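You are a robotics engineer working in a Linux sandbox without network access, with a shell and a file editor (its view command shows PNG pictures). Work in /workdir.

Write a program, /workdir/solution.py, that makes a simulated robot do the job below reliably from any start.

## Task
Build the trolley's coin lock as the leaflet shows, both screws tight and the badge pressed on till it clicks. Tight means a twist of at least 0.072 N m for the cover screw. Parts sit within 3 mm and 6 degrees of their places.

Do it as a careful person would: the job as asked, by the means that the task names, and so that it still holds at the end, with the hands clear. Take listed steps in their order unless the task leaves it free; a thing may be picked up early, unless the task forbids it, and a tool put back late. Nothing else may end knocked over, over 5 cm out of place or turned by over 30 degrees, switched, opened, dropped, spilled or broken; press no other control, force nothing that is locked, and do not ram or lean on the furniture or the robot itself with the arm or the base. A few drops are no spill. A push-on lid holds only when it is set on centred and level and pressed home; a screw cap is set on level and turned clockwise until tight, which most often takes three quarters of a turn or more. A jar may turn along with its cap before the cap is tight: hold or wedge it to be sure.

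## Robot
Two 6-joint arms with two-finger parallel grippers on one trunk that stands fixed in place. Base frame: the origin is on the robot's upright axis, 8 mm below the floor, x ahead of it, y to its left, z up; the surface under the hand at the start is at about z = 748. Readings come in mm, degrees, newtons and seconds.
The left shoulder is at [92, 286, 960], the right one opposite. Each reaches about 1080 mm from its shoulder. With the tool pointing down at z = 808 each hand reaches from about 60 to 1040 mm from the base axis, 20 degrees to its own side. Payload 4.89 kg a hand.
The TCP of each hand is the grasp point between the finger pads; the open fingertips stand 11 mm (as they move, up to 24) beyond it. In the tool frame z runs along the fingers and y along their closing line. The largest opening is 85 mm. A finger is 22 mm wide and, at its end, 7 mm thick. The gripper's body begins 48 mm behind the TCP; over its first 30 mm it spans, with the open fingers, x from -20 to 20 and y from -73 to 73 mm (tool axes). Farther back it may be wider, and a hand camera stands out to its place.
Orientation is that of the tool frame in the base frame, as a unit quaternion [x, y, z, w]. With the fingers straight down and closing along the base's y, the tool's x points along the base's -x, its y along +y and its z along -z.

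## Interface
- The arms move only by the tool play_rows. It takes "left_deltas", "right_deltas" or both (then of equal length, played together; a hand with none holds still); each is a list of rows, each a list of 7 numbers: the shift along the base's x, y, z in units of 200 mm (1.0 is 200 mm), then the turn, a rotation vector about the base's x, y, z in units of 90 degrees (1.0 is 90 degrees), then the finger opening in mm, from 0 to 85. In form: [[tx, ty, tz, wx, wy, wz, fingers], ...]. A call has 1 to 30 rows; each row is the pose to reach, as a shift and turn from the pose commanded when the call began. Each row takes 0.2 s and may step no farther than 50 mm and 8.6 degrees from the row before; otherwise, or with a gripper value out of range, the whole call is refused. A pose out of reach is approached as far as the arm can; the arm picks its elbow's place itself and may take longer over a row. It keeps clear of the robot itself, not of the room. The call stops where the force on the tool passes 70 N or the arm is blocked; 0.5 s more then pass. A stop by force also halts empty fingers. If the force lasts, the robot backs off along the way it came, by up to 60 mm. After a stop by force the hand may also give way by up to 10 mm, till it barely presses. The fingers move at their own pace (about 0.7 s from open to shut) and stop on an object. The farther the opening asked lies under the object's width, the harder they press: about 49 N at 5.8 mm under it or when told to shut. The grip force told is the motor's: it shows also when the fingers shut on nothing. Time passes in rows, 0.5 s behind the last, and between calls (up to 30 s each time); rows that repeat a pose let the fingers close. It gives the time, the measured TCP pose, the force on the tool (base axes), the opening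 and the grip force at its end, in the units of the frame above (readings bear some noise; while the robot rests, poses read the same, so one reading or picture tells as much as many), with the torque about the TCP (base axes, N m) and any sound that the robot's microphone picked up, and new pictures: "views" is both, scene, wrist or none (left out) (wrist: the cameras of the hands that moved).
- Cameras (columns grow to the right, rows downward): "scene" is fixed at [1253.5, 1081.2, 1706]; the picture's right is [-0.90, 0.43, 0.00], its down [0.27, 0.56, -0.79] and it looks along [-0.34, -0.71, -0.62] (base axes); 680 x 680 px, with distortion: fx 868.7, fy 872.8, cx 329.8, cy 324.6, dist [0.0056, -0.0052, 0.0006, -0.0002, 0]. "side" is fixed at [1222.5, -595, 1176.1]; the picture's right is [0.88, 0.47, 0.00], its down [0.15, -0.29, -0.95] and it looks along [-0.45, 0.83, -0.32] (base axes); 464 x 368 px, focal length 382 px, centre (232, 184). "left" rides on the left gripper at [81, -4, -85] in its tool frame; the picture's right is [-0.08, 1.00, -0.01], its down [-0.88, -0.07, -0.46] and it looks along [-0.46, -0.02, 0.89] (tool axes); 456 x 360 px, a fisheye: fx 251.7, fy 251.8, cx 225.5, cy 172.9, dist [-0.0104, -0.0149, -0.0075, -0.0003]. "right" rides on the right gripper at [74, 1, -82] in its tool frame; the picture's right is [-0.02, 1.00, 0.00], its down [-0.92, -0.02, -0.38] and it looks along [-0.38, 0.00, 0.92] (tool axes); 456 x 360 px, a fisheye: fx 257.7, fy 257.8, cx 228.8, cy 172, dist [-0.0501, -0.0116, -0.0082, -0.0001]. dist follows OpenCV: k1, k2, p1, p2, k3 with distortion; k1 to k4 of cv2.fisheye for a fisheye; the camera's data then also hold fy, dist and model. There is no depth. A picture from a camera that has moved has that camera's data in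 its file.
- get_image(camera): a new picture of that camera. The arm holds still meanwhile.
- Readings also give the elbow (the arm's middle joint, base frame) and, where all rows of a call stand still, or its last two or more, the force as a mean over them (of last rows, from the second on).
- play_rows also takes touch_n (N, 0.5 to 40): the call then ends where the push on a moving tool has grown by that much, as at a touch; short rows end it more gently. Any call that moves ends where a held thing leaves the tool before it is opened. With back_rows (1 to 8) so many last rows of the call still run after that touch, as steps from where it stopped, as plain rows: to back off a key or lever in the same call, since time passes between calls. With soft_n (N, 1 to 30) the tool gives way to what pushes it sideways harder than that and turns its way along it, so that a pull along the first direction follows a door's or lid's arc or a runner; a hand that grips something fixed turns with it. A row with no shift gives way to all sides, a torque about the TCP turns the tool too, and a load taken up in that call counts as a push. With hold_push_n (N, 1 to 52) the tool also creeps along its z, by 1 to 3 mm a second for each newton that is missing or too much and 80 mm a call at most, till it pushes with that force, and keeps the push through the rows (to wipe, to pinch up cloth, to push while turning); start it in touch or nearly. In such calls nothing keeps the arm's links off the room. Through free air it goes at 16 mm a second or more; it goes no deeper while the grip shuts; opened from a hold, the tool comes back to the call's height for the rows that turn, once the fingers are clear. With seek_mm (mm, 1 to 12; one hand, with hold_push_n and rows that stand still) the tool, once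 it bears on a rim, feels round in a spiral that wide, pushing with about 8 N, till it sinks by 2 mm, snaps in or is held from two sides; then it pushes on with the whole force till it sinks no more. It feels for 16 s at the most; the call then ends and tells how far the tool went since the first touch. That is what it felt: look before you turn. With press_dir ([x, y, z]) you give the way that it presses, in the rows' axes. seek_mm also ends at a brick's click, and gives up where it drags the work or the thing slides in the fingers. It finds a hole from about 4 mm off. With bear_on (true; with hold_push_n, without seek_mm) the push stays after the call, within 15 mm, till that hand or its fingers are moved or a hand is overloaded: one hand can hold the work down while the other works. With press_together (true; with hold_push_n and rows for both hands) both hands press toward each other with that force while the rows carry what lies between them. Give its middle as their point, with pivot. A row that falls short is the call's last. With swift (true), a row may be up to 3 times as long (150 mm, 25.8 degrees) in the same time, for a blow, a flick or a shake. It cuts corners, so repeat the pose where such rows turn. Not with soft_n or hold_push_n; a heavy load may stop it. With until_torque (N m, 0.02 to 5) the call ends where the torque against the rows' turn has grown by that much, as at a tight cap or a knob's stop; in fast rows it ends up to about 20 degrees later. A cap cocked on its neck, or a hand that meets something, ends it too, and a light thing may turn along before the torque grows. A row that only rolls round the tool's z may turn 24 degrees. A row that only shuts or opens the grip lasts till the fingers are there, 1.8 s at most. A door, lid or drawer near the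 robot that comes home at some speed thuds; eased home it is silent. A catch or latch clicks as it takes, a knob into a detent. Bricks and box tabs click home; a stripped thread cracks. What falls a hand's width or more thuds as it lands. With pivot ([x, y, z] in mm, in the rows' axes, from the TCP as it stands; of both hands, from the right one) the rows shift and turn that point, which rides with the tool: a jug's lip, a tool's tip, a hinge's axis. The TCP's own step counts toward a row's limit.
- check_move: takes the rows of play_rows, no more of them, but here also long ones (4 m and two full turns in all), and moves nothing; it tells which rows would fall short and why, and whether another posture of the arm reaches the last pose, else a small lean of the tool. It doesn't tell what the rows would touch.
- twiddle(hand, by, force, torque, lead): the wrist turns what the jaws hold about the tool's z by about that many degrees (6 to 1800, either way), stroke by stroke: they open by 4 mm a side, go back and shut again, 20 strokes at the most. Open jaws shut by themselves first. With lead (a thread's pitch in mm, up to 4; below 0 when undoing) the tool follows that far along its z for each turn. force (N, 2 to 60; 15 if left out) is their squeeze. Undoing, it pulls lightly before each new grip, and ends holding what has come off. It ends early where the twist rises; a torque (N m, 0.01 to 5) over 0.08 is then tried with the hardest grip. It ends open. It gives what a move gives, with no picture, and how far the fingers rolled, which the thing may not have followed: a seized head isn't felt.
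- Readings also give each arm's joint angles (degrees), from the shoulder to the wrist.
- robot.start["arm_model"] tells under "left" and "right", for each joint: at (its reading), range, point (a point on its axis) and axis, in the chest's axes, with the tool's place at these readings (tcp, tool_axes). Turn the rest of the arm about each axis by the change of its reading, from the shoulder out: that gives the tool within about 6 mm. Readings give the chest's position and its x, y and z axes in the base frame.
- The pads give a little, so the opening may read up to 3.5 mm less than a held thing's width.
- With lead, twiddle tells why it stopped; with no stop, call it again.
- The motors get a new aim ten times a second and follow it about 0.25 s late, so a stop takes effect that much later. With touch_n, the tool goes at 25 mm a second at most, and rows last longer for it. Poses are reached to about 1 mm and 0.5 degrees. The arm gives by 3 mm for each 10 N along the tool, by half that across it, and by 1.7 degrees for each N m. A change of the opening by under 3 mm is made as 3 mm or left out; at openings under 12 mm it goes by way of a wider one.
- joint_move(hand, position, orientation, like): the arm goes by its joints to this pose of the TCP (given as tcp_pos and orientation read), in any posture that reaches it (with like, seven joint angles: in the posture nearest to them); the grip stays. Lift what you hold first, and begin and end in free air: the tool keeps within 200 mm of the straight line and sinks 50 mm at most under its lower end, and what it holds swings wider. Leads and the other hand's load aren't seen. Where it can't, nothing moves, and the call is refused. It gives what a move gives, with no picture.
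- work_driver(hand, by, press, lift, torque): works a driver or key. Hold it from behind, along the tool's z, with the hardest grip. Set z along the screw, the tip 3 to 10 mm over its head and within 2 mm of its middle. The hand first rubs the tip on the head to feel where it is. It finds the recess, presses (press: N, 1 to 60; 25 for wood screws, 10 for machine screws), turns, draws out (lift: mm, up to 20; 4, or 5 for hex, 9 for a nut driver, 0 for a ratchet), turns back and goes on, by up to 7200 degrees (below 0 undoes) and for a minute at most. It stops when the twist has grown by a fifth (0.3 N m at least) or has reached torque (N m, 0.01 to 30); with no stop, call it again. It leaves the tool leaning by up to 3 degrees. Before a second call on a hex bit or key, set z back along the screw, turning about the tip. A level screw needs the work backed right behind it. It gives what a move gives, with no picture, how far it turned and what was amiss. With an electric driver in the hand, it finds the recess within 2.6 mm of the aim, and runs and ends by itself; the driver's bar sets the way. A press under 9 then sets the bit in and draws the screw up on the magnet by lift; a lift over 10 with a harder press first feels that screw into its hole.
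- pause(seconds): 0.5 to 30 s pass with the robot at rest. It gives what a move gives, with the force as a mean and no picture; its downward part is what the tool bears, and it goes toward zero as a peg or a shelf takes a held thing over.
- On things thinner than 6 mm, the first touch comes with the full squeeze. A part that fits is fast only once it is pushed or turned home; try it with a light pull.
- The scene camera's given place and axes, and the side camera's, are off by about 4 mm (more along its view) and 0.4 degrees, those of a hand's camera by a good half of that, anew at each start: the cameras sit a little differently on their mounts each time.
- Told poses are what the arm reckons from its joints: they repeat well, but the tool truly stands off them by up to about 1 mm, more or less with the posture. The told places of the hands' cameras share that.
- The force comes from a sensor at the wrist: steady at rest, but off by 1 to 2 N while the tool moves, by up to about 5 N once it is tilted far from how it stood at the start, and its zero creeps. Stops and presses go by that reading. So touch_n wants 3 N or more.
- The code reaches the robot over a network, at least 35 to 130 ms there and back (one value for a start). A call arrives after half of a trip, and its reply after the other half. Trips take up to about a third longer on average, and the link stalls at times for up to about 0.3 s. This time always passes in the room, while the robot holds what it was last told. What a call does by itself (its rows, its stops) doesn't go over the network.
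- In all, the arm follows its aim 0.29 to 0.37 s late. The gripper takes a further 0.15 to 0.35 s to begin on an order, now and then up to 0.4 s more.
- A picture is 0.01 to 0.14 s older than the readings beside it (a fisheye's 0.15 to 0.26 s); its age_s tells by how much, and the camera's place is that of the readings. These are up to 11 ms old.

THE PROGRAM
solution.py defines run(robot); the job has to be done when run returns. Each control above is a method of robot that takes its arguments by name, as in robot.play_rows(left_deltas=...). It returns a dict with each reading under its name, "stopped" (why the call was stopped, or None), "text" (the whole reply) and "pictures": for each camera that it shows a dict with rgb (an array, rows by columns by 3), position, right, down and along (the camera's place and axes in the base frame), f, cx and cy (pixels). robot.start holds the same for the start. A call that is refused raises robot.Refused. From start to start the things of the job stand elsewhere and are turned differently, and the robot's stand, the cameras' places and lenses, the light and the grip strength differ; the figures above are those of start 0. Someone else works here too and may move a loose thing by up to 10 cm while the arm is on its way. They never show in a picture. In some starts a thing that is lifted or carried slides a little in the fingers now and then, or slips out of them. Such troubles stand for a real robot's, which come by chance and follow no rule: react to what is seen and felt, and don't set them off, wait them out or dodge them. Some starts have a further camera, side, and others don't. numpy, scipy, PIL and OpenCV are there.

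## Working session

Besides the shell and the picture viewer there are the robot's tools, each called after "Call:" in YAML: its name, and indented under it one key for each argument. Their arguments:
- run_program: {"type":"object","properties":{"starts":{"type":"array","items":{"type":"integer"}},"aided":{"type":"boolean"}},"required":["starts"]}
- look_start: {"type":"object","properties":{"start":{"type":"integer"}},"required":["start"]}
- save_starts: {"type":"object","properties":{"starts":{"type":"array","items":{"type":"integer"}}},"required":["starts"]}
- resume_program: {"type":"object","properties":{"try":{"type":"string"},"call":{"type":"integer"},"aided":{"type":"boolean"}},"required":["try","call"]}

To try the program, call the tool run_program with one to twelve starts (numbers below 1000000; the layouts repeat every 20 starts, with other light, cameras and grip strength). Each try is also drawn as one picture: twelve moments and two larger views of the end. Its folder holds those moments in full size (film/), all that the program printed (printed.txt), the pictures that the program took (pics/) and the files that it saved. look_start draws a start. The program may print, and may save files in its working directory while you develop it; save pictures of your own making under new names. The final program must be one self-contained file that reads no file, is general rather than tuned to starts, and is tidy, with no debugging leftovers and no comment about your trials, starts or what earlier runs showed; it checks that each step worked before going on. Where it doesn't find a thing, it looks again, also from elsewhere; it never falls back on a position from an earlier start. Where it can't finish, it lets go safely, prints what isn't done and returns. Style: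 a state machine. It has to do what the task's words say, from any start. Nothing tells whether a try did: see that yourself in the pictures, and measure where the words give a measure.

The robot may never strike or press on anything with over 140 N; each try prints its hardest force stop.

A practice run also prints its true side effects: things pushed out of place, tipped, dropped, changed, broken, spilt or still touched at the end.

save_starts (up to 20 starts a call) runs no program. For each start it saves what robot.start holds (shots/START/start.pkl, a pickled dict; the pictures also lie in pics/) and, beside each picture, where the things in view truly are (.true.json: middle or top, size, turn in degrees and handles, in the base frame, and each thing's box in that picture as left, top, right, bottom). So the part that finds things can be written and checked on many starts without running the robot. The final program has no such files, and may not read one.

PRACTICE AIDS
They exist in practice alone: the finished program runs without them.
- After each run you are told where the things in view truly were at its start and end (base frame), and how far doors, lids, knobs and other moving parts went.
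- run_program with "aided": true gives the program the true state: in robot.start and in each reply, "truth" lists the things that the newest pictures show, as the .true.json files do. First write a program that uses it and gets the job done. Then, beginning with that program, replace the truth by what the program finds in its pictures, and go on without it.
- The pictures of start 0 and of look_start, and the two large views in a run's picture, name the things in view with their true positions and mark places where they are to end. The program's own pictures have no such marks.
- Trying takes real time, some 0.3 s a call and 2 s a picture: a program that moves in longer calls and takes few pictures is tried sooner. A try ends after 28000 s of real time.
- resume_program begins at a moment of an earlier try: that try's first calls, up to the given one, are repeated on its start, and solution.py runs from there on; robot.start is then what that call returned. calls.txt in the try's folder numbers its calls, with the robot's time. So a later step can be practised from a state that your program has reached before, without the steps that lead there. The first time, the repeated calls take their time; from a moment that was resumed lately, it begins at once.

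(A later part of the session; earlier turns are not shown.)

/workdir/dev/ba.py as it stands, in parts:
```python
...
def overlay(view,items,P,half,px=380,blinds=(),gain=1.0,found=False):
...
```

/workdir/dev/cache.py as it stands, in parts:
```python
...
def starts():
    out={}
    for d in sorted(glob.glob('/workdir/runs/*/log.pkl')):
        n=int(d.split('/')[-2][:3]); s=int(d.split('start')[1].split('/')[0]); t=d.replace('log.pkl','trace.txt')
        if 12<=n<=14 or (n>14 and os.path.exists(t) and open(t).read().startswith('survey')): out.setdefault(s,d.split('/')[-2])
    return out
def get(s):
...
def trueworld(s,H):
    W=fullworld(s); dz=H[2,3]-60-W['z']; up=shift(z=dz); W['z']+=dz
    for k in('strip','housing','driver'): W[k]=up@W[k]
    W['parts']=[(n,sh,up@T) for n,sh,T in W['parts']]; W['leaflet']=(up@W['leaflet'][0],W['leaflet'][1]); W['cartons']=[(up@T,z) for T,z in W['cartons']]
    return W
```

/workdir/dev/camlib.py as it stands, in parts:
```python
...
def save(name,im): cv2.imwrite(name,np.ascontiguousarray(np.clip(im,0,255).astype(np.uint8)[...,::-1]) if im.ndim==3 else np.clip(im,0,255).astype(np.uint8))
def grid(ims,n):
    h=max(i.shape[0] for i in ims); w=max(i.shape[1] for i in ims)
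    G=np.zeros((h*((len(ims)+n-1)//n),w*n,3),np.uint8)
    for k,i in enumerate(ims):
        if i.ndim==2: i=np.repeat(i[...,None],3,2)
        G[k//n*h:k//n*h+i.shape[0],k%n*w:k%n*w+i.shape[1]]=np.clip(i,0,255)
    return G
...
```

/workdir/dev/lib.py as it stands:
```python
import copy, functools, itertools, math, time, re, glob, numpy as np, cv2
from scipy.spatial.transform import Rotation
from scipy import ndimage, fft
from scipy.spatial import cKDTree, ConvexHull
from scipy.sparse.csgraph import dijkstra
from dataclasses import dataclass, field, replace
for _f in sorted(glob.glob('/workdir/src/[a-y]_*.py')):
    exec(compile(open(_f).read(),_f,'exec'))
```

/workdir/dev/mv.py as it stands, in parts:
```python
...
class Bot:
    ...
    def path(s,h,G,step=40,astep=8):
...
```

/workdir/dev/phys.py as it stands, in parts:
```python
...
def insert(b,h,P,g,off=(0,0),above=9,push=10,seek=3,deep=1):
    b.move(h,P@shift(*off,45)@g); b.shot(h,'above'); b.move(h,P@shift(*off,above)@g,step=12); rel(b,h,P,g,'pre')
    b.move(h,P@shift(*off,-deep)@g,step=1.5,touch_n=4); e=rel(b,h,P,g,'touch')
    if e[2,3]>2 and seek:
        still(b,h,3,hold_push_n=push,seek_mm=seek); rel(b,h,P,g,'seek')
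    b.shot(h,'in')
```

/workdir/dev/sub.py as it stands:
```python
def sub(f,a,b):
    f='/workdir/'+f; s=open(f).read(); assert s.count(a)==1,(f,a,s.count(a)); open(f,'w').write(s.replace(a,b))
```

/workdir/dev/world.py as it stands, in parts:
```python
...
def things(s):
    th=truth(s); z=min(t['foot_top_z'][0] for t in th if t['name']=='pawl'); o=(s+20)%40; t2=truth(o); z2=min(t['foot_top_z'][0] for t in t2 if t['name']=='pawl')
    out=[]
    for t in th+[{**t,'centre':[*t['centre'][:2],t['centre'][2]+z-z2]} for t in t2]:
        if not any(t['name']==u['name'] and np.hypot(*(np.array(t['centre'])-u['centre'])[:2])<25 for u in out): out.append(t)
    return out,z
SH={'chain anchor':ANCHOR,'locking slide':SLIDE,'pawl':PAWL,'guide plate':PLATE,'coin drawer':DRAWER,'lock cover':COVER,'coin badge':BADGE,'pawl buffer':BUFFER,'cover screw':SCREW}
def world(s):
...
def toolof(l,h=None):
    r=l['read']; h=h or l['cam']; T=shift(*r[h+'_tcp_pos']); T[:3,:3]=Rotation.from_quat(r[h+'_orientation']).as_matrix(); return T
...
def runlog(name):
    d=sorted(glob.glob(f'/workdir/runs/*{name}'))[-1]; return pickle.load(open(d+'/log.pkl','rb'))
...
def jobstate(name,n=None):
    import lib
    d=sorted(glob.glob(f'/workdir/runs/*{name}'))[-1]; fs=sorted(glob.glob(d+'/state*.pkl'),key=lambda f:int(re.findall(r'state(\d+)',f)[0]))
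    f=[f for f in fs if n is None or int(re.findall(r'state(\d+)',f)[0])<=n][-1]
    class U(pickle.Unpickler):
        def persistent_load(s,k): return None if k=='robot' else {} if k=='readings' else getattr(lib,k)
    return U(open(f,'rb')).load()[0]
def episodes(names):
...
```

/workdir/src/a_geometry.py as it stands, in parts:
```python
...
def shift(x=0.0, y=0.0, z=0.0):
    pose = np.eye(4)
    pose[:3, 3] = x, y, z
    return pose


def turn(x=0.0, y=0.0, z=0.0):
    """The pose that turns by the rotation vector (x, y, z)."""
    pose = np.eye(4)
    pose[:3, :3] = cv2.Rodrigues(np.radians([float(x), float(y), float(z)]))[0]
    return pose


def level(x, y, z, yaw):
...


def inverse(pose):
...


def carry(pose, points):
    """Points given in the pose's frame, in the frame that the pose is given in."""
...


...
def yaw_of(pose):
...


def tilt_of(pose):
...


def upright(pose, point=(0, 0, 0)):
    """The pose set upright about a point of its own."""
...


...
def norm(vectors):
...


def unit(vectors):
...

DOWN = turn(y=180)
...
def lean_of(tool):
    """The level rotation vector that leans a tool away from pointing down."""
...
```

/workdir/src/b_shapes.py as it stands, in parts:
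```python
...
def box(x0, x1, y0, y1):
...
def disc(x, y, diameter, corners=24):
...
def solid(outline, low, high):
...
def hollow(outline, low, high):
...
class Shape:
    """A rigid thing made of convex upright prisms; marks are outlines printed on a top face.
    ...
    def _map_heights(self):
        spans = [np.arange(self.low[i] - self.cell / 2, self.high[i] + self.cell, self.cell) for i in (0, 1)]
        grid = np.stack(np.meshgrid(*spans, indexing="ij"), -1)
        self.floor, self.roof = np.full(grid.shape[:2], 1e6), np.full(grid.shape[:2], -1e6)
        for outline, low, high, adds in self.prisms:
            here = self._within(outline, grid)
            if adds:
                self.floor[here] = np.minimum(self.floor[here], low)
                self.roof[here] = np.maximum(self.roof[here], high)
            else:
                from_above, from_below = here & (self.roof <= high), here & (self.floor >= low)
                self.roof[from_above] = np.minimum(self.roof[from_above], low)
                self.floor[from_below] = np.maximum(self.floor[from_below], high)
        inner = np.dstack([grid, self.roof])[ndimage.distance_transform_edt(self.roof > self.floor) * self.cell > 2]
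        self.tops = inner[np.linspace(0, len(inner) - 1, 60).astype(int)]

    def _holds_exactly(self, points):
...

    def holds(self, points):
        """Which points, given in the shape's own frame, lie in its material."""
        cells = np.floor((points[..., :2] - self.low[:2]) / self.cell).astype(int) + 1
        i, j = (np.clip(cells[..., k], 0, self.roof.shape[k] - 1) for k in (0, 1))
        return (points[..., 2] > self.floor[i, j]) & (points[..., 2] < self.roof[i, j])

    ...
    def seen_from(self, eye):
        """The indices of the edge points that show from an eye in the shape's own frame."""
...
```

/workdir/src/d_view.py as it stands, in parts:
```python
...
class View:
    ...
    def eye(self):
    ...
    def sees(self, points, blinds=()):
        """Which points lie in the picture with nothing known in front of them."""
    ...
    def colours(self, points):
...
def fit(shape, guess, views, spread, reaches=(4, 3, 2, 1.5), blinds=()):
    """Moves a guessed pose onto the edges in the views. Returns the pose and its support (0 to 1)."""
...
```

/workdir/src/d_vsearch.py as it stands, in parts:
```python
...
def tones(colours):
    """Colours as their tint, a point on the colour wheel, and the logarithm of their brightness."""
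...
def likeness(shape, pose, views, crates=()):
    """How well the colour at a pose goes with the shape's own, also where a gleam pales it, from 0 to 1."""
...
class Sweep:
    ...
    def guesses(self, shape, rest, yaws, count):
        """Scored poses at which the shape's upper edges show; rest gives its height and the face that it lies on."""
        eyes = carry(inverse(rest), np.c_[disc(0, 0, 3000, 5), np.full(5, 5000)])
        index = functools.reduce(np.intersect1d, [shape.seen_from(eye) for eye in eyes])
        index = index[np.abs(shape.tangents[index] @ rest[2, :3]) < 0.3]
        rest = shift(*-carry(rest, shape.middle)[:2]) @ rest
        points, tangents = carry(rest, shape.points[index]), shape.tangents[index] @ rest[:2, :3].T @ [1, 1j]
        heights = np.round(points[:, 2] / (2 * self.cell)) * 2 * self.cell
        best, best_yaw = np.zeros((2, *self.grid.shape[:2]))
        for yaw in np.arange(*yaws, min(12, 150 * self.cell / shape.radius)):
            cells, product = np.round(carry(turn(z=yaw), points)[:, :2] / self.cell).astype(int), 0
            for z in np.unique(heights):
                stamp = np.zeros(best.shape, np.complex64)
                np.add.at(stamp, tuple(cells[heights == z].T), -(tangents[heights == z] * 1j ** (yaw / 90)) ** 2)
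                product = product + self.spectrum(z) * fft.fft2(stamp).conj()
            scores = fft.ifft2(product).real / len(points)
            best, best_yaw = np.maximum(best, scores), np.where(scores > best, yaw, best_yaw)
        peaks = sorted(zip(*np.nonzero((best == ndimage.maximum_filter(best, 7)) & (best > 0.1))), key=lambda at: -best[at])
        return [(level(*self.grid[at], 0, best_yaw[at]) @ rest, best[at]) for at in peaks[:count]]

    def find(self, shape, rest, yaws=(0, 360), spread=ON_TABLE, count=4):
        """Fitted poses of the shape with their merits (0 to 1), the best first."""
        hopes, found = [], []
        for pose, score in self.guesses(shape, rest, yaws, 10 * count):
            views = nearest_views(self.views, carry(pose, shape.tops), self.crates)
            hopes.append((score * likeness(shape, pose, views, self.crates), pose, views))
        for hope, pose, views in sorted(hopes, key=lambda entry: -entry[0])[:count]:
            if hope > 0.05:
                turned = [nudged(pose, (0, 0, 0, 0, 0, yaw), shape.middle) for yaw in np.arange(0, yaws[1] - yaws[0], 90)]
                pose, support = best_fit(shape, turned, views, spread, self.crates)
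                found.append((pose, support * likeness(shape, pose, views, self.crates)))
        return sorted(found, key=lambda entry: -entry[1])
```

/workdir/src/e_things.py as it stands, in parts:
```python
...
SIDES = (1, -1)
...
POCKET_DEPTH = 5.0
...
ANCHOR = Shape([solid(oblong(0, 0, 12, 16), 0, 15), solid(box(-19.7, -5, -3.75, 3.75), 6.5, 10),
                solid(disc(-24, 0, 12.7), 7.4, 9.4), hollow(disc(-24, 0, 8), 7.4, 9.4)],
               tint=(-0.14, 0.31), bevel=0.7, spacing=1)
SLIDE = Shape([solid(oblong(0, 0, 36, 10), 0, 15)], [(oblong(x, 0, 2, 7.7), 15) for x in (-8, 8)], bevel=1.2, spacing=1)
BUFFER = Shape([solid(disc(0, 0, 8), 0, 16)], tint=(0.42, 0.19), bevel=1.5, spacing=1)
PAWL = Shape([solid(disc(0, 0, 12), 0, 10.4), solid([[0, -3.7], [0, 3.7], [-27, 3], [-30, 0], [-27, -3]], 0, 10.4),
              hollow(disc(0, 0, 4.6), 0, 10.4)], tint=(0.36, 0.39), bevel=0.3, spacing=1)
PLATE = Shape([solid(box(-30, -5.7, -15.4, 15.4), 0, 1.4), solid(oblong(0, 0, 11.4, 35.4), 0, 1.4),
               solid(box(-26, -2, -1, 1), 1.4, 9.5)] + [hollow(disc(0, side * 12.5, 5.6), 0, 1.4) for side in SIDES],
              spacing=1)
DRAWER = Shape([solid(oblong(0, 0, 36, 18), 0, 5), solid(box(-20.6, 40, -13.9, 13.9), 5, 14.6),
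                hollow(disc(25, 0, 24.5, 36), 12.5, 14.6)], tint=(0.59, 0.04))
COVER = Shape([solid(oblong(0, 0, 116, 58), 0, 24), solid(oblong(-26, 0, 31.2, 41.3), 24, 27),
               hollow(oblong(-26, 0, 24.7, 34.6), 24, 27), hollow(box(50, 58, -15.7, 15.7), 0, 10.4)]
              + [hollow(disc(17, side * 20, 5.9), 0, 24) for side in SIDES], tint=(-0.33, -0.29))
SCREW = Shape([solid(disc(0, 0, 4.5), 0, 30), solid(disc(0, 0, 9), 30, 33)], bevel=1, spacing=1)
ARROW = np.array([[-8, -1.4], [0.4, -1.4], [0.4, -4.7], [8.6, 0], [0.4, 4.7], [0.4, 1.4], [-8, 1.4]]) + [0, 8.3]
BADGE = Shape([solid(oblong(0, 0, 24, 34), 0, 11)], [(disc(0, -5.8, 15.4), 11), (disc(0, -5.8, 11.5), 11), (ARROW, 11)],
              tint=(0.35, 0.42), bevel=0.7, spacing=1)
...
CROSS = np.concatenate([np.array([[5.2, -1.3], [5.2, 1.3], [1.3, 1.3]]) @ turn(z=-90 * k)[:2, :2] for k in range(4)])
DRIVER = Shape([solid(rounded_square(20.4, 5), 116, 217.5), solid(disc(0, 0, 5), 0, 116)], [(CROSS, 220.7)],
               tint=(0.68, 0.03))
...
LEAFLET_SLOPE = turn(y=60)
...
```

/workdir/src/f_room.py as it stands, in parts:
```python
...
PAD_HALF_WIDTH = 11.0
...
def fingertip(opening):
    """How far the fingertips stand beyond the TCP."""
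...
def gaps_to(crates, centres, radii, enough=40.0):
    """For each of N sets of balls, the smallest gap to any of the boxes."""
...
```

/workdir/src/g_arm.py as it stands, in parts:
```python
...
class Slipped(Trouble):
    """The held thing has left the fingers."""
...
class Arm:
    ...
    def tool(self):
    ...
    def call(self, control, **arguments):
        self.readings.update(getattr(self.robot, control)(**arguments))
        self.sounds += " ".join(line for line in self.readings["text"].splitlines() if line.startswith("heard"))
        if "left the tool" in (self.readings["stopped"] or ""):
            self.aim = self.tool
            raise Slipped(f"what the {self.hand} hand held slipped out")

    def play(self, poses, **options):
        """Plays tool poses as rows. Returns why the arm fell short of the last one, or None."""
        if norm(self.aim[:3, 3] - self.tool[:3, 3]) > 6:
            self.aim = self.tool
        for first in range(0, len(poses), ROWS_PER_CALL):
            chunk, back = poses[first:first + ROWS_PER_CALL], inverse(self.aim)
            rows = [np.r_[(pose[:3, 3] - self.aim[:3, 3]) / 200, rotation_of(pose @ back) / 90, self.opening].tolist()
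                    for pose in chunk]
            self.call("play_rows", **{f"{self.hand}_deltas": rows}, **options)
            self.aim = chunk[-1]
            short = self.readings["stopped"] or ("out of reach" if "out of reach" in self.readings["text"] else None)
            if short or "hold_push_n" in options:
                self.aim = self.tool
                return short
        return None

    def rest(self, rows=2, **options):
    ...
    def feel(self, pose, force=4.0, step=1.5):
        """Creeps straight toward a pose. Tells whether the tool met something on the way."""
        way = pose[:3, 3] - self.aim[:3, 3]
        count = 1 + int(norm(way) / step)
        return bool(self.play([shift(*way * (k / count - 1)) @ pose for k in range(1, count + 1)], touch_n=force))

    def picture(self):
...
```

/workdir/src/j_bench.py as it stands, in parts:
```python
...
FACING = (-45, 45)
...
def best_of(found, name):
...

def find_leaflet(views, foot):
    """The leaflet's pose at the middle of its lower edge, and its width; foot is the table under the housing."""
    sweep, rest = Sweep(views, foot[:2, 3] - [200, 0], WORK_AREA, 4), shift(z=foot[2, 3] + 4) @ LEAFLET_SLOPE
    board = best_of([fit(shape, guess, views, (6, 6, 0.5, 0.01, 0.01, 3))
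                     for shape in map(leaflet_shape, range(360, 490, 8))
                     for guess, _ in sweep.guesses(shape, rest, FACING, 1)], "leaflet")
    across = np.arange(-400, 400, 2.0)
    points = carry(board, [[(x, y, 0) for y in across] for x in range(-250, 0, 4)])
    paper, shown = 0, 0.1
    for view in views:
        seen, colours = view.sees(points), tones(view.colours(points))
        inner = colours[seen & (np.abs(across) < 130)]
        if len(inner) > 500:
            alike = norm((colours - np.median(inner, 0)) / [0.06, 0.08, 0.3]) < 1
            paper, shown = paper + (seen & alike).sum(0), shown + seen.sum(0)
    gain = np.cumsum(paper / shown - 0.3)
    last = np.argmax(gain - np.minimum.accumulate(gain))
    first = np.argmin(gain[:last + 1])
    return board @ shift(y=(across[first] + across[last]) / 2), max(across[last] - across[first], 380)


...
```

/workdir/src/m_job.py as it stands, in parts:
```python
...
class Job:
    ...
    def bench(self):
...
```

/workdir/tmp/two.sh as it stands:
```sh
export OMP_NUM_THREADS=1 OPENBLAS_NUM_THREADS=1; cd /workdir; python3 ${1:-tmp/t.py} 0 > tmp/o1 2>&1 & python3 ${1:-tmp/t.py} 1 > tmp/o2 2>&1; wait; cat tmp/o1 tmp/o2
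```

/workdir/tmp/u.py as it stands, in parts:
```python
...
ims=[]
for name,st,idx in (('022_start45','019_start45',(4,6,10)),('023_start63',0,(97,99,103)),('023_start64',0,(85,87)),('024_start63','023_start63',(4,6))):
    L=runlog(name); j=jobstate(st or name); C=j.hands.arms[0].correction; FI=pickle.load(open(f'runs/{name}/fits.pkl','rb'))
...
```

```bash
cd /workdir && grep -rhoE ".{0,160}the commanded.{0,200}" runs/*/printed.txt runs/*/trace.txt runs/*/calls.txt 2>/dev/null | sed -E 's/[0-9]+(\.[0-9]+)?/N/g' | sort | uniq -c | sort -rn | head -8; grep -rh "^    >" runs/*/trace.txt | sed -E 's/-?[0-9]+(\.[0-9]+)?/N/g' | cut -c1-260 | sort | uniq -c | sort -rn | head -30; head -5 runs/023_start63/calls.txt; ls runs/023_start63
```

```text
      3 stopped stopped in row N (left hand): the force on the tool changed by as much as was asked; the commanded pose now lies on the row's line, as far along as the tool got
      3 stopped stopped in row N (left hand): the arm was blocked (forearm on something outside); the commanded pose is now the measured one
      3    > stopped in row N (left hand): the force on the tool changed by as much as was asked; the commanded pose now lies on the row's line, as far along as the tool got
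      3    > stopped in row N (left hand): the arm was blocked (forearm on something outside); the commanded pose is now the measured one
      2    stopped: stopped in row N (left hand): it sank and bears again, or is held from two sides; the commanded pose is now the measured one
      2    > stopped in row N (left hand): it sank and bears again, or is held from two sides; the commanded pose is now the measured one
      1 stopped stopped in row N (right hand): the force on the tool changed by as much as was asked; the commanded pose now lies on the row's line, as far along as the tool got
      1 stopped stopped in row N (right hand): the arm was blocked; the commanded pose is now the measured one
     31     > the left tool went since the first touch: [N, N, N]
     25     > the left forearm leant on something, up to N N
     12     > the right tool went since the first touch: [N, N, N]
      7     > turned: N
      5     > stopped: the twist has grown
      5     > heard: click
      4     > stopped in row N (right hand): it sank and bears again, or is held from two sides
      4     > left hand out of reach, approached as far as the arm can: row N (row N: joint N at its end (N is at the shoulder); short by N mm and N degrees)
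      4     > heard: snap
      2     > stopped in row N (left hand): the held thing left the tool
      2     > stopped in row N (left hand): it sank and bears again, or is held from two sides
      1     > stopped: the bit has left its recess
      1     > stopped: nothing hangs on the bit
      1     > stopped in row N (right hand): the held thing left the tool
1 0.1 s get_image
2 0.1 s get_image
3 1.9 s play_rows
4 4.6 s play_rows
5 6.5 s play_rows
calls.txt
film
film.png
fits.pkl
log.pkl
pics
printed.txt
solution.py
state111.pkl
state130.pkl
state147.pkl
state165.pkl
state182.pkl
state199.pkl
state215.pkl
state256.pkl
state275.pkl
state293.pkl
state310.pkl
state322.pkl
state330.pkl
state338.pkl
state346.pkl
state360.pkl
state366.pkl
state372.pkl
state38.pkl
state382.pkl
state74.pkl
trace.txt
```

```bash
cd /workdir && cat dev/sub.py && python - <<'E'
import sys; sys.path.insert(0,'dev')
from sub import sub
sub('src/j_bench.py','''def find_leaflet(views, foot):''','''def agreement(views, points):
    """How well the views agree on the pattern over a grid of points: near 1 where a printed face truly lies there."""
    seen = np.array([ndimage.binary_erosion(view.sees(points), iterations=3) for view in views])
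    greys = np.array([tones(view.colours(points))[..., 2] for view in views])
    patterns = (ndimage.gaussian_filter(greys, (0, 1.5, 1.5)) - ndimage.gaussian_filter(greys, (0, 5, 5))) * seen
    own = (patterns**2).sum(0)
    return (patterns.sum(0) ** 2 - own).sum() / (((seen.sum(0) - 1) * own).sum() + 5)


def find_leaflet(views, foot):''')
sub('src/j_bench.py','''    board = best_of([fit(shape, guess, views, (6, 6, 0.5, 0.01, 0.01, 3))
                     for shape in map(leaflet_shape, range(360, 490, 8))
                     for guess, _ in sweep.guesses(shape, rest, FACING, 1)], "leaflet")
    across = np.arange(-400, 400, 2.0)
    points = carry(board, [[(x, y, 0) for y in across] for x in range(-250, 0, 4)])
''','''    across = np.arange(-400, 400, 2.0)
    face = np.array([[(x, y, 0) for y in across] for x in range(-250, 0, 4)])
    boards = [fit(shape, guess, views, (6, 6, 0.5, 0.01, 0.01, 3))[0] for shape in map(leaflet_shape, range(370, 490, 12))
              for guess, _ in sweep.guesses(shape, rest, FACING, 2)]
    board = best_of([(pose, agreement(views, carry(pose, face[:, 120:280:2]))) for pose in boards], "leaflet")
    points = carry(board, face)
''')
E
cat > tmp/t.py <<'E'
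import sys; sys.path.insert(0,'/workdir/dev')
from cache import *
import lib
_b=lib.best_of; M={}
def bo(found,name): M[name]=sorted([round(float(m),2) for _,m in found])[::-1]; return _b(found,name)
lib.best_of=bo
for s in sorted(starts())[int(sys.argv[1])::2]:
    V,H,C=get(s); W=trueworld(s,H); t=time.time()
    try: B,w=lib.find_leaflet(V,H@shift(z=-60))
    except Trouble as e: print(s,e,M); continue
    L,tw=W['leaflet']; e=inverse(L)@B@inverse(LEAFLET_SLOPE)
    print(s,e[:2,3].round(0),round(yaw_of(e),1),round(w-tw),M['leaflet'][0],M['leaflet'][-1],(inverse(H)@L)[:2,3].round(0),round(yaw_of(inverse(H)@L)),f'{time.time()-t:.0f}s')
E
sh tmp/two.sh
```

```text
def sub(f,a,b):
    f='/workdir/'+f; s=open(f).read(); assert s.count(a)==1,(f,a,s.count(a)); open(f,'w').write(s.replace(a,b))
40 [4. 0.] -0.3 6 0.8 0.0 [-130. -142.] 4 5s
42 [3. 0.] 0.2 6 0.89 0.81 [-139.  -78.] -7 5s
44 [4. 0.] -0.1 2 0.71 0.2 [-103. -142.] 1 5s
46 [4. 3.] -0.0 9 0.78 0.07 [-108. -122.] 13 5s
48 [5. 6.] 0.3 14 0.84 0.01 [-139.   12.] 7 4s
50 [ 4. -1.] 0.1 4 0.74 0.4 [-85. -62.] 3 5s
52 [4. 4.] -0.0 12 0.81 0.05 [-129. -124.] 5 6s
54 [4. 4.] 0.3 9 0.74 0.11 [-69. -97.] -4 6s
56 [5. 1.] 0.5 7 0.92 0.01 [-152. -196.] -2 5s
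58 [5. 1.] 0.2 11 0.86 0.05 [-130.   31.] 2 5s
60 [ 4. -0.] -0.4 4 0.81 -0.01 [-130. -143.] 4 4s
62 [3. 2.] 0.2 6 0.83 -0.01 [-139.  -79.] -7 5s
64 [4. 1.] -0.2 6 0.75 0.15 [-104. -141.] 1 5s
41 [ 5. -1.] -0.1 2 0.74 0.06 [-91. -72.] -2 5s
43 [4. 3.] 0.0 5 0.8 0.29 [-99. -68.] 9 5s
45 [ 3. -2.] -0.6 6 0.9 0.0 [-131.    4.] 6 4s
47 [ 4. -1.] -0.4 6 0.87 0.86 [-150.  -64.] 0 5s
49 [4. 4.] -0.4 15 0.83 0.08 [-147.   16.] 0 5s
51 [5. 2.] -0.1 9 0.77 0.76 [-129.  -70.] -1 5s
53 [ 3. -3.] -0.4 4 0.82 0.8 [-125.  -23.] -3 5s
55 [5. 1.] 0.3 2 0.91 0.06 [-103. -124.] -2 5s
57 [ 3. -4.] -0.3 1 0.81 0.77 [-138.  -43.] -7 6s
59 [5. 3.] 0.4 9 0.76 0.12 [-157. -137.] -3 5s
61 [5. 1.] -0.1 6 0.73 -0.0 [-92. -73.] -2 5s
63 [4. 1.] -0.1 5 0.76 0.52 [-99. -67.] 9 6s
66 [4. 2.] 0.1 5 0.77 0.7 [-108. -122.] 13 5s
```

```bash
cd /workdir && cat > tmp/t.py <<'E'
import sys; sys.path.insert(0,'/workdir/dev')
from world import *
for name in ['022_start45','023_start63','025_start64']:
    L=runlog(name); j=jobstate(name); H=j.bench.housing
    for i,l in enumerate(L):
        if l['tag'] and l['tag'].startswith('drive'):
            T=toolof(l); th=l['read']['truth']; sh=[t for t in th if t['name'].endswith('shaft')]; sc=[t for t in th if t['name']=='cover screw']; cv=[t for t in th if t['name']=='lock cover'][0]['foot_top_z'][0]
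            print(name,i,round(T[2,3]-cv,1),lean_of(T),[np.subtract(t['foot_top_z'],cv) for t in sh],[t['foot_top_z'][1]-cv for t in sc],repr(l['read'].get('heard')),round(l['read']['time_s']))
E
python tmp/t.py
```

```text
Traceback (most recent call last):
  File "/workdir/tmp/t.py", line 8, in <module>
    print(name,i,round(T[2,3]-cv,1),lean_of(T),[np.subtract(t['foot_top_z'],cv) for t in sh],[t['foot_top_z'][1]-cv for t in sc],repr(l['read'].get('heard')),round(l['read']['time_s']))
                                                            ~^^^^^^^^^^^^^^
KeyError: 'foot_top_z'
```

```bash
cd /workdir && sed -i "s/np.subtract(t\['foot_top_z'\],cv)/(round(t['centre'][2]-cv,1),t['size'])/; s/t\['foot_top_z'\]\[1\]-cv/round(t['centre'][2]-cv,1)/" tmp/t.py && python tmp/t.py
```

```text
Traceback (most recent call last):
  File "/workdir/tmp/t.py", line 8, in <module>
    print(name,i,round(T[2,3]-cv,1),lean_of(T),[(round(t['centre'][2]-cv,1),t['size']) for t in sh],[round(t['centre'][2]-cv,1) for t in sc],repr(l['read'].get('heard')),round(l['read']['time_s']))
                                                                            ~^^^^^^^^
KeyError: 'size'
```

```bash
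cd /workdir && sed -i "s/,t\['size'\])/)/" tmp/t.py && python tmp/t.py | sed 's/np.float64//g'
```

```text
022_start45 5 236.6 [-0.23 -0.11] [101.0] [16.0] None 526
022_start45 6 223.6 [-0.23 -0.11] [89.0] [16.0] None 528
022_start45 7 209.9 [-0.91 -0.58] [75.0] [16.0] 'click' 555
022_start45 8 237.0 [-0.   -0.11] [102.0] [16.0] 'click' 557
022_start45 9 236.9 [-0.   -0.11] [101.0] [16.0] 'click' 559
022_start45 10 223.5 [-0.   -0.11] [88.0] [16.0] 'click' 561
022_start45 11 210.6 [-0.8  -0.35] [75.0] [12.0, 12.0] 'click' 589
022_start45 12 237.1 [-0.   -0.23] [101.0] [12.0] 'click' 591
023_start63 98 234.1 [0.34 0.23] [98.0] [16.0, 16.0] None 707
023_start63 99 221.9 [0.34 0.23] [86.0] [16.0, 16.0] None 709
023_start63 100 211.0 [ 1.04 -0.56] [75.0] [12.0, 16.0] 'click' 734
023_start63 101 233.1 [ 0.46 -0.69] [97.0] [12.0, 16.0] 'click' 736
023_start63 102 233.4 [ 0.46 -0.69] [97.0] [12.0, 16.0] 'click' 737
023_start63 103 220.5 [ 0.46 -0.69] [84.0] [12.0, 16.0] 'click' 740
023_start63 104 211.3 [ 0.7  -1.37] [75.0] [12.0, 12.0] 'click' 764
023_start63 105 234.1 [ 0.23 -0.8 ] [97.0] [12.0, 12.0] 'click' 766Traceback (most recent call last):
  File "/workdir/tmp/t.py", line 4, in <module>
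    L=runlog(name); j=jobstate(name); H=j.bench.housing
                      ~~~~~~~~^^^^^^
  File "/workdir/dev/world.py", line 82, in jobstate
    f=[f for f in fs if n is None or int(re.findall(r'state(\d+)',f)[0])<=n][-1]
      ~~~~~~~~~~~~~~~~~~~~~~~~~~~~~~~~~~~~~~~~~~~~~~~~~~~~~~~~~~~~~~~~~~~~~~^^^^
IndexError: list index out of range
```

```bash
cd /workdir && cp -r src tmp/src_v1 && python - <<'E'
import sys; sys.path.insert(0,'dev')
from sub import sub
# things
sub('src/e_things.py','''solid(box(-20.6, 40, -13.9, 13.9), 5, 14.6),
                hollow(disc(25, 0, 24.5, 36), 12.5, 14.6)]''','''solid(box(-19.5, 41.1, -13.9, 13.9), 5, 14.6),
                hollow(disc(26.1, 0, 24.5, 36), 12.5, 14.6)]''')
sub('src/e_things.py','''SCREW = Shape([solid(disc(0, 0, 4.5), 0, 30), solid(disc(0, 0, 9), 30, 33)], bevel=1, spacing=1)''',
'''SCREW = Shape([solid(disc(0, 0, 4.5), 1.5, 30), solid(disc(0, 0, 9), 30, 33)], bevel=1, spacing=1)''')
sub('src/e_things.py','solid(disc(0, 0, 5), 0, 116)','solid(disc(0, 0, 5), 4, 116)')
sub('src/b_shapes.py','''        inner = np.dstack([grid, self.roof])[ndimage.distance_transform_edt(self.roof > self.floor) * self.cell > 2]
        self.tops = inner[np.linspace(0, len(inner) - 1, 60).astype(int)]
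''','''        inner = ndimage.distance_transform_edt(self.roof > self.floor) * self.cell > 2
        columns = np.dstack([grid, self.floor, self.roof])[inner]
        x, y, low, high = columns[np.linspace(0, len(columns) - 1, 60).astype(int)].T
        self.core = np.stack([x, y, low + (high - low) * np.resize([0.9, 0.75, 0.6], 60)], 1)
''')
for f in('d_vsearch','j_bench'):
    s=open(f'src/{f}.py').read().replace('.tops','.core'); open(f'src/{f}.py','w').write(s)
sub('src/b_shapes.py','''    def holds(self, points):''','''    def resting(self, up):
        """The pose in which the shape lies on the plane z = 0 with a direction of its own pointing up."""
        x, y, z = unit(up)
        pose = turn(*unit([y + 1e-9, -x]) * math.degrees(math.acos(z)))
        return shift(z=-carry(pose, self.corners)[:, 2].min()) @ pose

    def holds(self, points):''')
sub('src/d_vsearch.py','''        eyes = carry(inverse(rest), np.c_[disc(0, 0, 3000, 5), np.full(5, 5000)])
        index = functools.reduce(np.intersect1d, [shape.seen_from(eye) for eye in eyes])
''','''        eyes = carry(inverse(rest), [(x, y, 5000) for x, y in [(20, 30), *disc(0, 0, 3000, 5)]])
        above, *around = [shape.seen_from(eye) for eye in eyes]
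        index = np.union1d(above[shape.smooth[above]], functools.reduce(np.intersect1d, around))
''')
sub('src/d_vsearch.py','''                found.append((pose, support * likeness(shape, pose, views, self.crates)))''','''                if gaps_to(self.crates, carry(pose, shape.core)[None], 0)[0] > 0:
                    found.append((pose, support * likeness(shape, pose, views, self.crates)))''')
# arm
sub('src/g_arm.py','''        self.readings.update(getattr(self.robot, control)(**arguments))
        self.sounds += " ".join(line for line in self.readings["text"].splitlines() if line.startswith("heard"))
        if "left the tool" in (self.readings["stopped"] or ""):
            self.aim = self.tool
            raise Slipped(f"what the {self.hand} hand held slipped out")
''','''        """Runs a control of the robot. Returns why it stopped, or an empty text."""
        reply = getattr(self.robot, control)(**arguments)
        self.readings.update(reply)
        self.sounds += str(reply.get("heard") or "")
        stopped = reply["stopped"] or ""
        if "left the tool" in stopped:
            self.aim = self.tool
            raise Slipped(f"what the {self.hand} hand held slipped out")
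        return stopped
''')
sub('src/g_arm.py','''Returns why the arm fell short of the last one, or None."""''','''Returns why the arm fell short of the last one, or an empty text."""''')
sub('src/g_arm.py','''            self.call("play_rows", **{f"{self.hand}_deltas": rows}, **options)
            self.aim = chunk[-1]
            short = self.readings["stopped"] or ("out of reach" if "out of reach" in self.readings["text"] else None)
            if short or "hold_push_n" in options:
                self.aim = self.tool
                return short
        return None
''','''            stopped = self.call("play_rows", **{f"{self.hand}_deltas": rows}, **options)
            cramped = "out of reach" in self.readings["text"]
            self.aim = self.tool if stopped or cramped or "hold_push_n" in options else chunk[-1]
            if stopped or cramped and norm(self.aim[:3, 3] - chunk[-1][:3, 3]) > 4:
                return stopped or "out of reach"
        return ""
''')
sub('src/g_arm.py','''        """Creeps straight toward a pose. Tells whether the tool met something on the way."""
        way = pose[:3, 3] - self.aim[:3, 3]
        count = 1 + int(norm(way) / step)
        return bool(self.play([shift(*way * (k / count - 1)) @ pose for k in range(1, count + 1)], touch_n=force))
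''','''        """Creeps straight toward the place of a pose. Tells whether the tool met something on the way."""
        start, way = self.aim, pose[:3, 3] - self.aim[:3, 3]
        count = 1 + int(norm(way) / step)
        stopped = self.play([shift(*way * k / count) @ start for k in range(1, count + 1)], touch_n=force)
        if "row's line" in stopped:
            self.aim = shift(*unit(way) * (unit(way) @ (self.tool - start)[:3, 3])) @ start
        return bool(stopped)
''')
E
cat > src/h_parts.py <<'E'
# ---------------------------------------------------------------------------
# The kinds of part, how the fingers may hold them, and the leaflet's steps
# ---------------------------------------------------------------------------

STANDING = np.eye(4)
LOWEST_TIPS = 0.7


@dataclass(frozen=True)
class Hold:
    """A patch of a part for the pads. They close along y at yaw 0 and reach down to the height tips."""

    point: tuple
    yaw: float
    width: float
    tips: float
    cost: float = 0.0
    squeeze: float = 7.0

    def closing(self, pose):
        """The direction in which the pads close, for a pose of the part."""
        return (pose @ turn(z=self.yaw))[:3, 1]

    def suits(self, rest):
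        return abs(self.closing(rest)[2]) < 0.2

    def grasp(self, flip, lean, rest=STANDING):
        """The tool's pose in the part's frame, leant about the closing line; rest is how the part lies."""
        point, (x, y, _) = carry(rest, self.point), self.closing(rest)
        depth, angle = point[2] - (LOWEST_TIPS if tilt_of(rest) else self.tips), math.radians(abs(lean))
        inset = min(PAD_HALF_WIDTH, 0.4 * depth / max(math.sin(angle), 1e-6))
        behind = min((depth - inset * math.sin(angle)) / math.cos(angle), 22)
        on_pad = shift(math.copysign(PAD_HALF_WIDTH - inset, -lean), 0, fingertip(self.width) - behind)
        return inverse(rest) @ level(*point, math.degrees(math.atan2(-x, y)) + flip) @ turn(y=lean) @ DOWN @ inverse(on_pad)


@dataclass(eq=False)
class Kind:
    """A kind of part.

    holds serve to seat it, other_holds only to shift it or set it upright. It looks the same turned by any of
    its turns, and may come to lie with any of ups pointing up. It enters its seat at the height entry, which
    for a threaded one is a pin or a narrow hole. It may stand askew by sway degrees. Seen in the fingers, a
    change of its pose counts only where it passes the blur given for that shift or turn.
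    """

    name: str
    shape: Shape
    holds: list
    other_holds: list = field(default_factory=list)
    turns: tuple = (0,)
    ups: tuple = ()
    entry: float = POCKET_DEPTH
    threaded: bool = False
    sway: float = 0.01
    blur: tuple = (2, 2, 1.8, 6, 6, 3)

    @functools.cached_property
    def rests(self):
        return [STANDING, *map(self.shape.resting, self.ups)]


ANY_WAY = tuple(range(0, 180, 15))
FRONT, BACK, LEFT, RIGHT, UNDERSIDE = (1, 0, 0), (-1, 0, 0), (0, 1, 0), (0, -1, 0), (0, 0, -1)
CHAIN_ANCHOR = Kind(
    "chain anchor", ANCHOR, [Hold((0, 0, 11.5), 0, 16, 6.5)],
    [Hold((0, 0, 9), 0, 16, 2.5), Hold((-12, 0, 8.4), 90, 36, 2.5, 15), Hold((-24, 0, 8.4), 0, 12.7, 2.5, 40)],
    ups=(LEFT, RIGHT, BACK, UNDERSIDE))
LOCKING_SLIDE = Kind(
    "locking slide", SLIDE, [Hold((-7, 0, 11.5), 0, 10, 6.5)],
    [Hold((x, 0, 9), 0, 10, 2.5) for x in (-10, 0, 10)] + [Hold((0, 0, 9), 90, 36, 2.5)], (0, 180), (LEFT,))
PAWL_BUFFER = Kind("pawl buffer", BUFFER, [Hold((0, 0, 13.5), 0, 8, 10)], turns=ANY_WAY, ups=(FRONT,))
LOCK_PAWL = Kind(
    "pawl", PAWL, [Hold((-12, side * 7, 8), 90, 36, 5, squeeze=3) for side in SIDES],
    [Hold((-12, 0, 6.5), 90, 36, 2.5, squeeze=3), Hold((0, 0, 6.5), 0, 12, 2.5), Hold((-18, 0, 6.5), 0, 7, 2.5)],
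    ups=((0.11, 1, 0), (0.11, -1, 0)), entry=16, threaded=True, blur=(2, 2, 1.8, 6, 6, 1.5))
GUIDE_PLATE = Kind(
    "guide plate", PLATE, [Hold((-15, 0, 7), 0, 2, 3.4)], ups=((0, 0.47, -0.88), (0, -0.47, -0.88)), entry=6)
COIN_DRAWER = Kind(
    "coin drawer", DRAWER, [Hold((5, 0, 11.5), 0, 28, 6.5)],
    [Hold((x, 0, 10), 0, 28, 2.5, abs(x - 8) / 2) for x in (-8, 10, 28)] + [Hold((10.8, 0, 10), 90, 61, 2.5)],
    ups=(LEFT, RIGHT, UNDERSIDE))
LOCK_COVER = Kind(
    "lock cover", COVER, [Hold((x, 0, 17), 0, 58, 6, abs(x) / 3) for x in (0, -15, 15, -30, 30, 42)],
    [Hold((x, 0, 15), 0, 58, 3, abs(x) / 3) for x in (-42, 42)], ups=(UNDERSIDE,), entry=20)
COVER_SCREW = Kind(
    "cover screw", SCREW, [Hold((0, 0, 31.5), 0, 8.7, 26.5)], turns=ANY_WAY, ups=((1, 0, 0.08),),
    entry=24.5, threaded=True, sway=3, blur=(2, 2, 1.8, 2, 3, 90))
COIN_BADGE = Kind(
    "coin badge", BADGE, [Hold((0, 0, 8.5), 0, 34, 5), Hold((0, 0, 8.5), 90, 24, 5)],
    [Hold((0, 0, 7), 0, 34, 2.5), Hold((0, 0, 7), 90, 24, 2.5)], ups=(FRONT, BACK, UNDERSIDE))
SCREWDRIVER = Kind(
    "screwdriver", DRIVER, [Hold((0, 0, 185), 0, 45, 163, squeeze=45)], turns=(0, 180),
    entry=64, threaded=True, sway=1, blur=(0, 0, 0, 0, 0, 90))

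SCREW_HEAD = (0, 0, 33)
STEPS = [(CHAIN_ANCHOR, shift(-44, 0, -POCKET_DEPTH)), (LOCKING_SLIDE, shift(-12, 0, -POCKET_DEPTH)),
         *[(PAWL_BUFFER, shift(-24, side * 21.2, -POCKET_DEPTH)) for side in SIDES],
         *[(LOCK_PAWL, shift(-2, side * 12.5, 0)) for side in SIDES],
         (GUIDE_PLATE, shift(-2, 0, 10.4)), (COIN_DRAWER, shift(33, 0, -POCKET_DEPTH)), (LOCK_COVER, shift()),
         *[(COVER_SCREW, shift(17, side * 20, -0.5)) for side in SIDES], (COIN_BADGE, shift(-26, 0, 24))]
E
cat > tmp/t.py <<'E'
import sys; sys.path.insert(0,'/workdir/dev')
from world import *
import lib
EP=list(episodes(['019_start45','023_start63','023_start64']))
ims=[]
for e in EP:
    if e['shape'] in('SCREW',):
        v=e['views'][2]; v.rgb=(255*(v.rgb/255.)**.7).astype(np.uint8); T=v.tool@e['in_hand']
        ims.append(overlay(v,[],carry(T,[0,0,15]),18,px=250)); ims.append(overlay(v,[(SCREW,T)],carry(T,[0,0,15]),18,px=250))
save('tmp/a.png',grid(ims[:8],4))
E
python tmp/t.py
```

```text
(no output)
```

View /workdir/tmp/a.png

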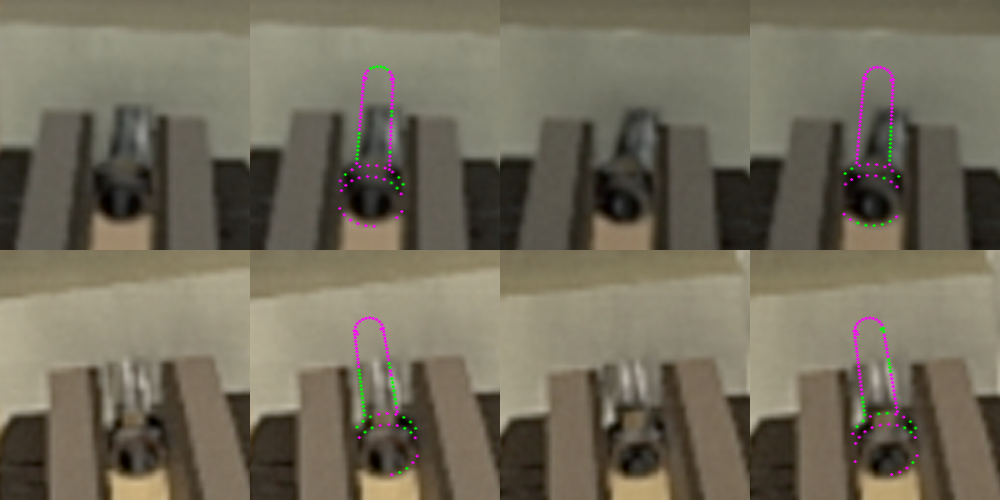

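```bash
cd /workdir && sed -i "s/e\['views'\]\[2\]/e['views'][3]/; s/\[0,0,15\]),18/[0,0,12]),13/g" tmp/t.py && python tmp/t.py
```

```text
(no output)
```

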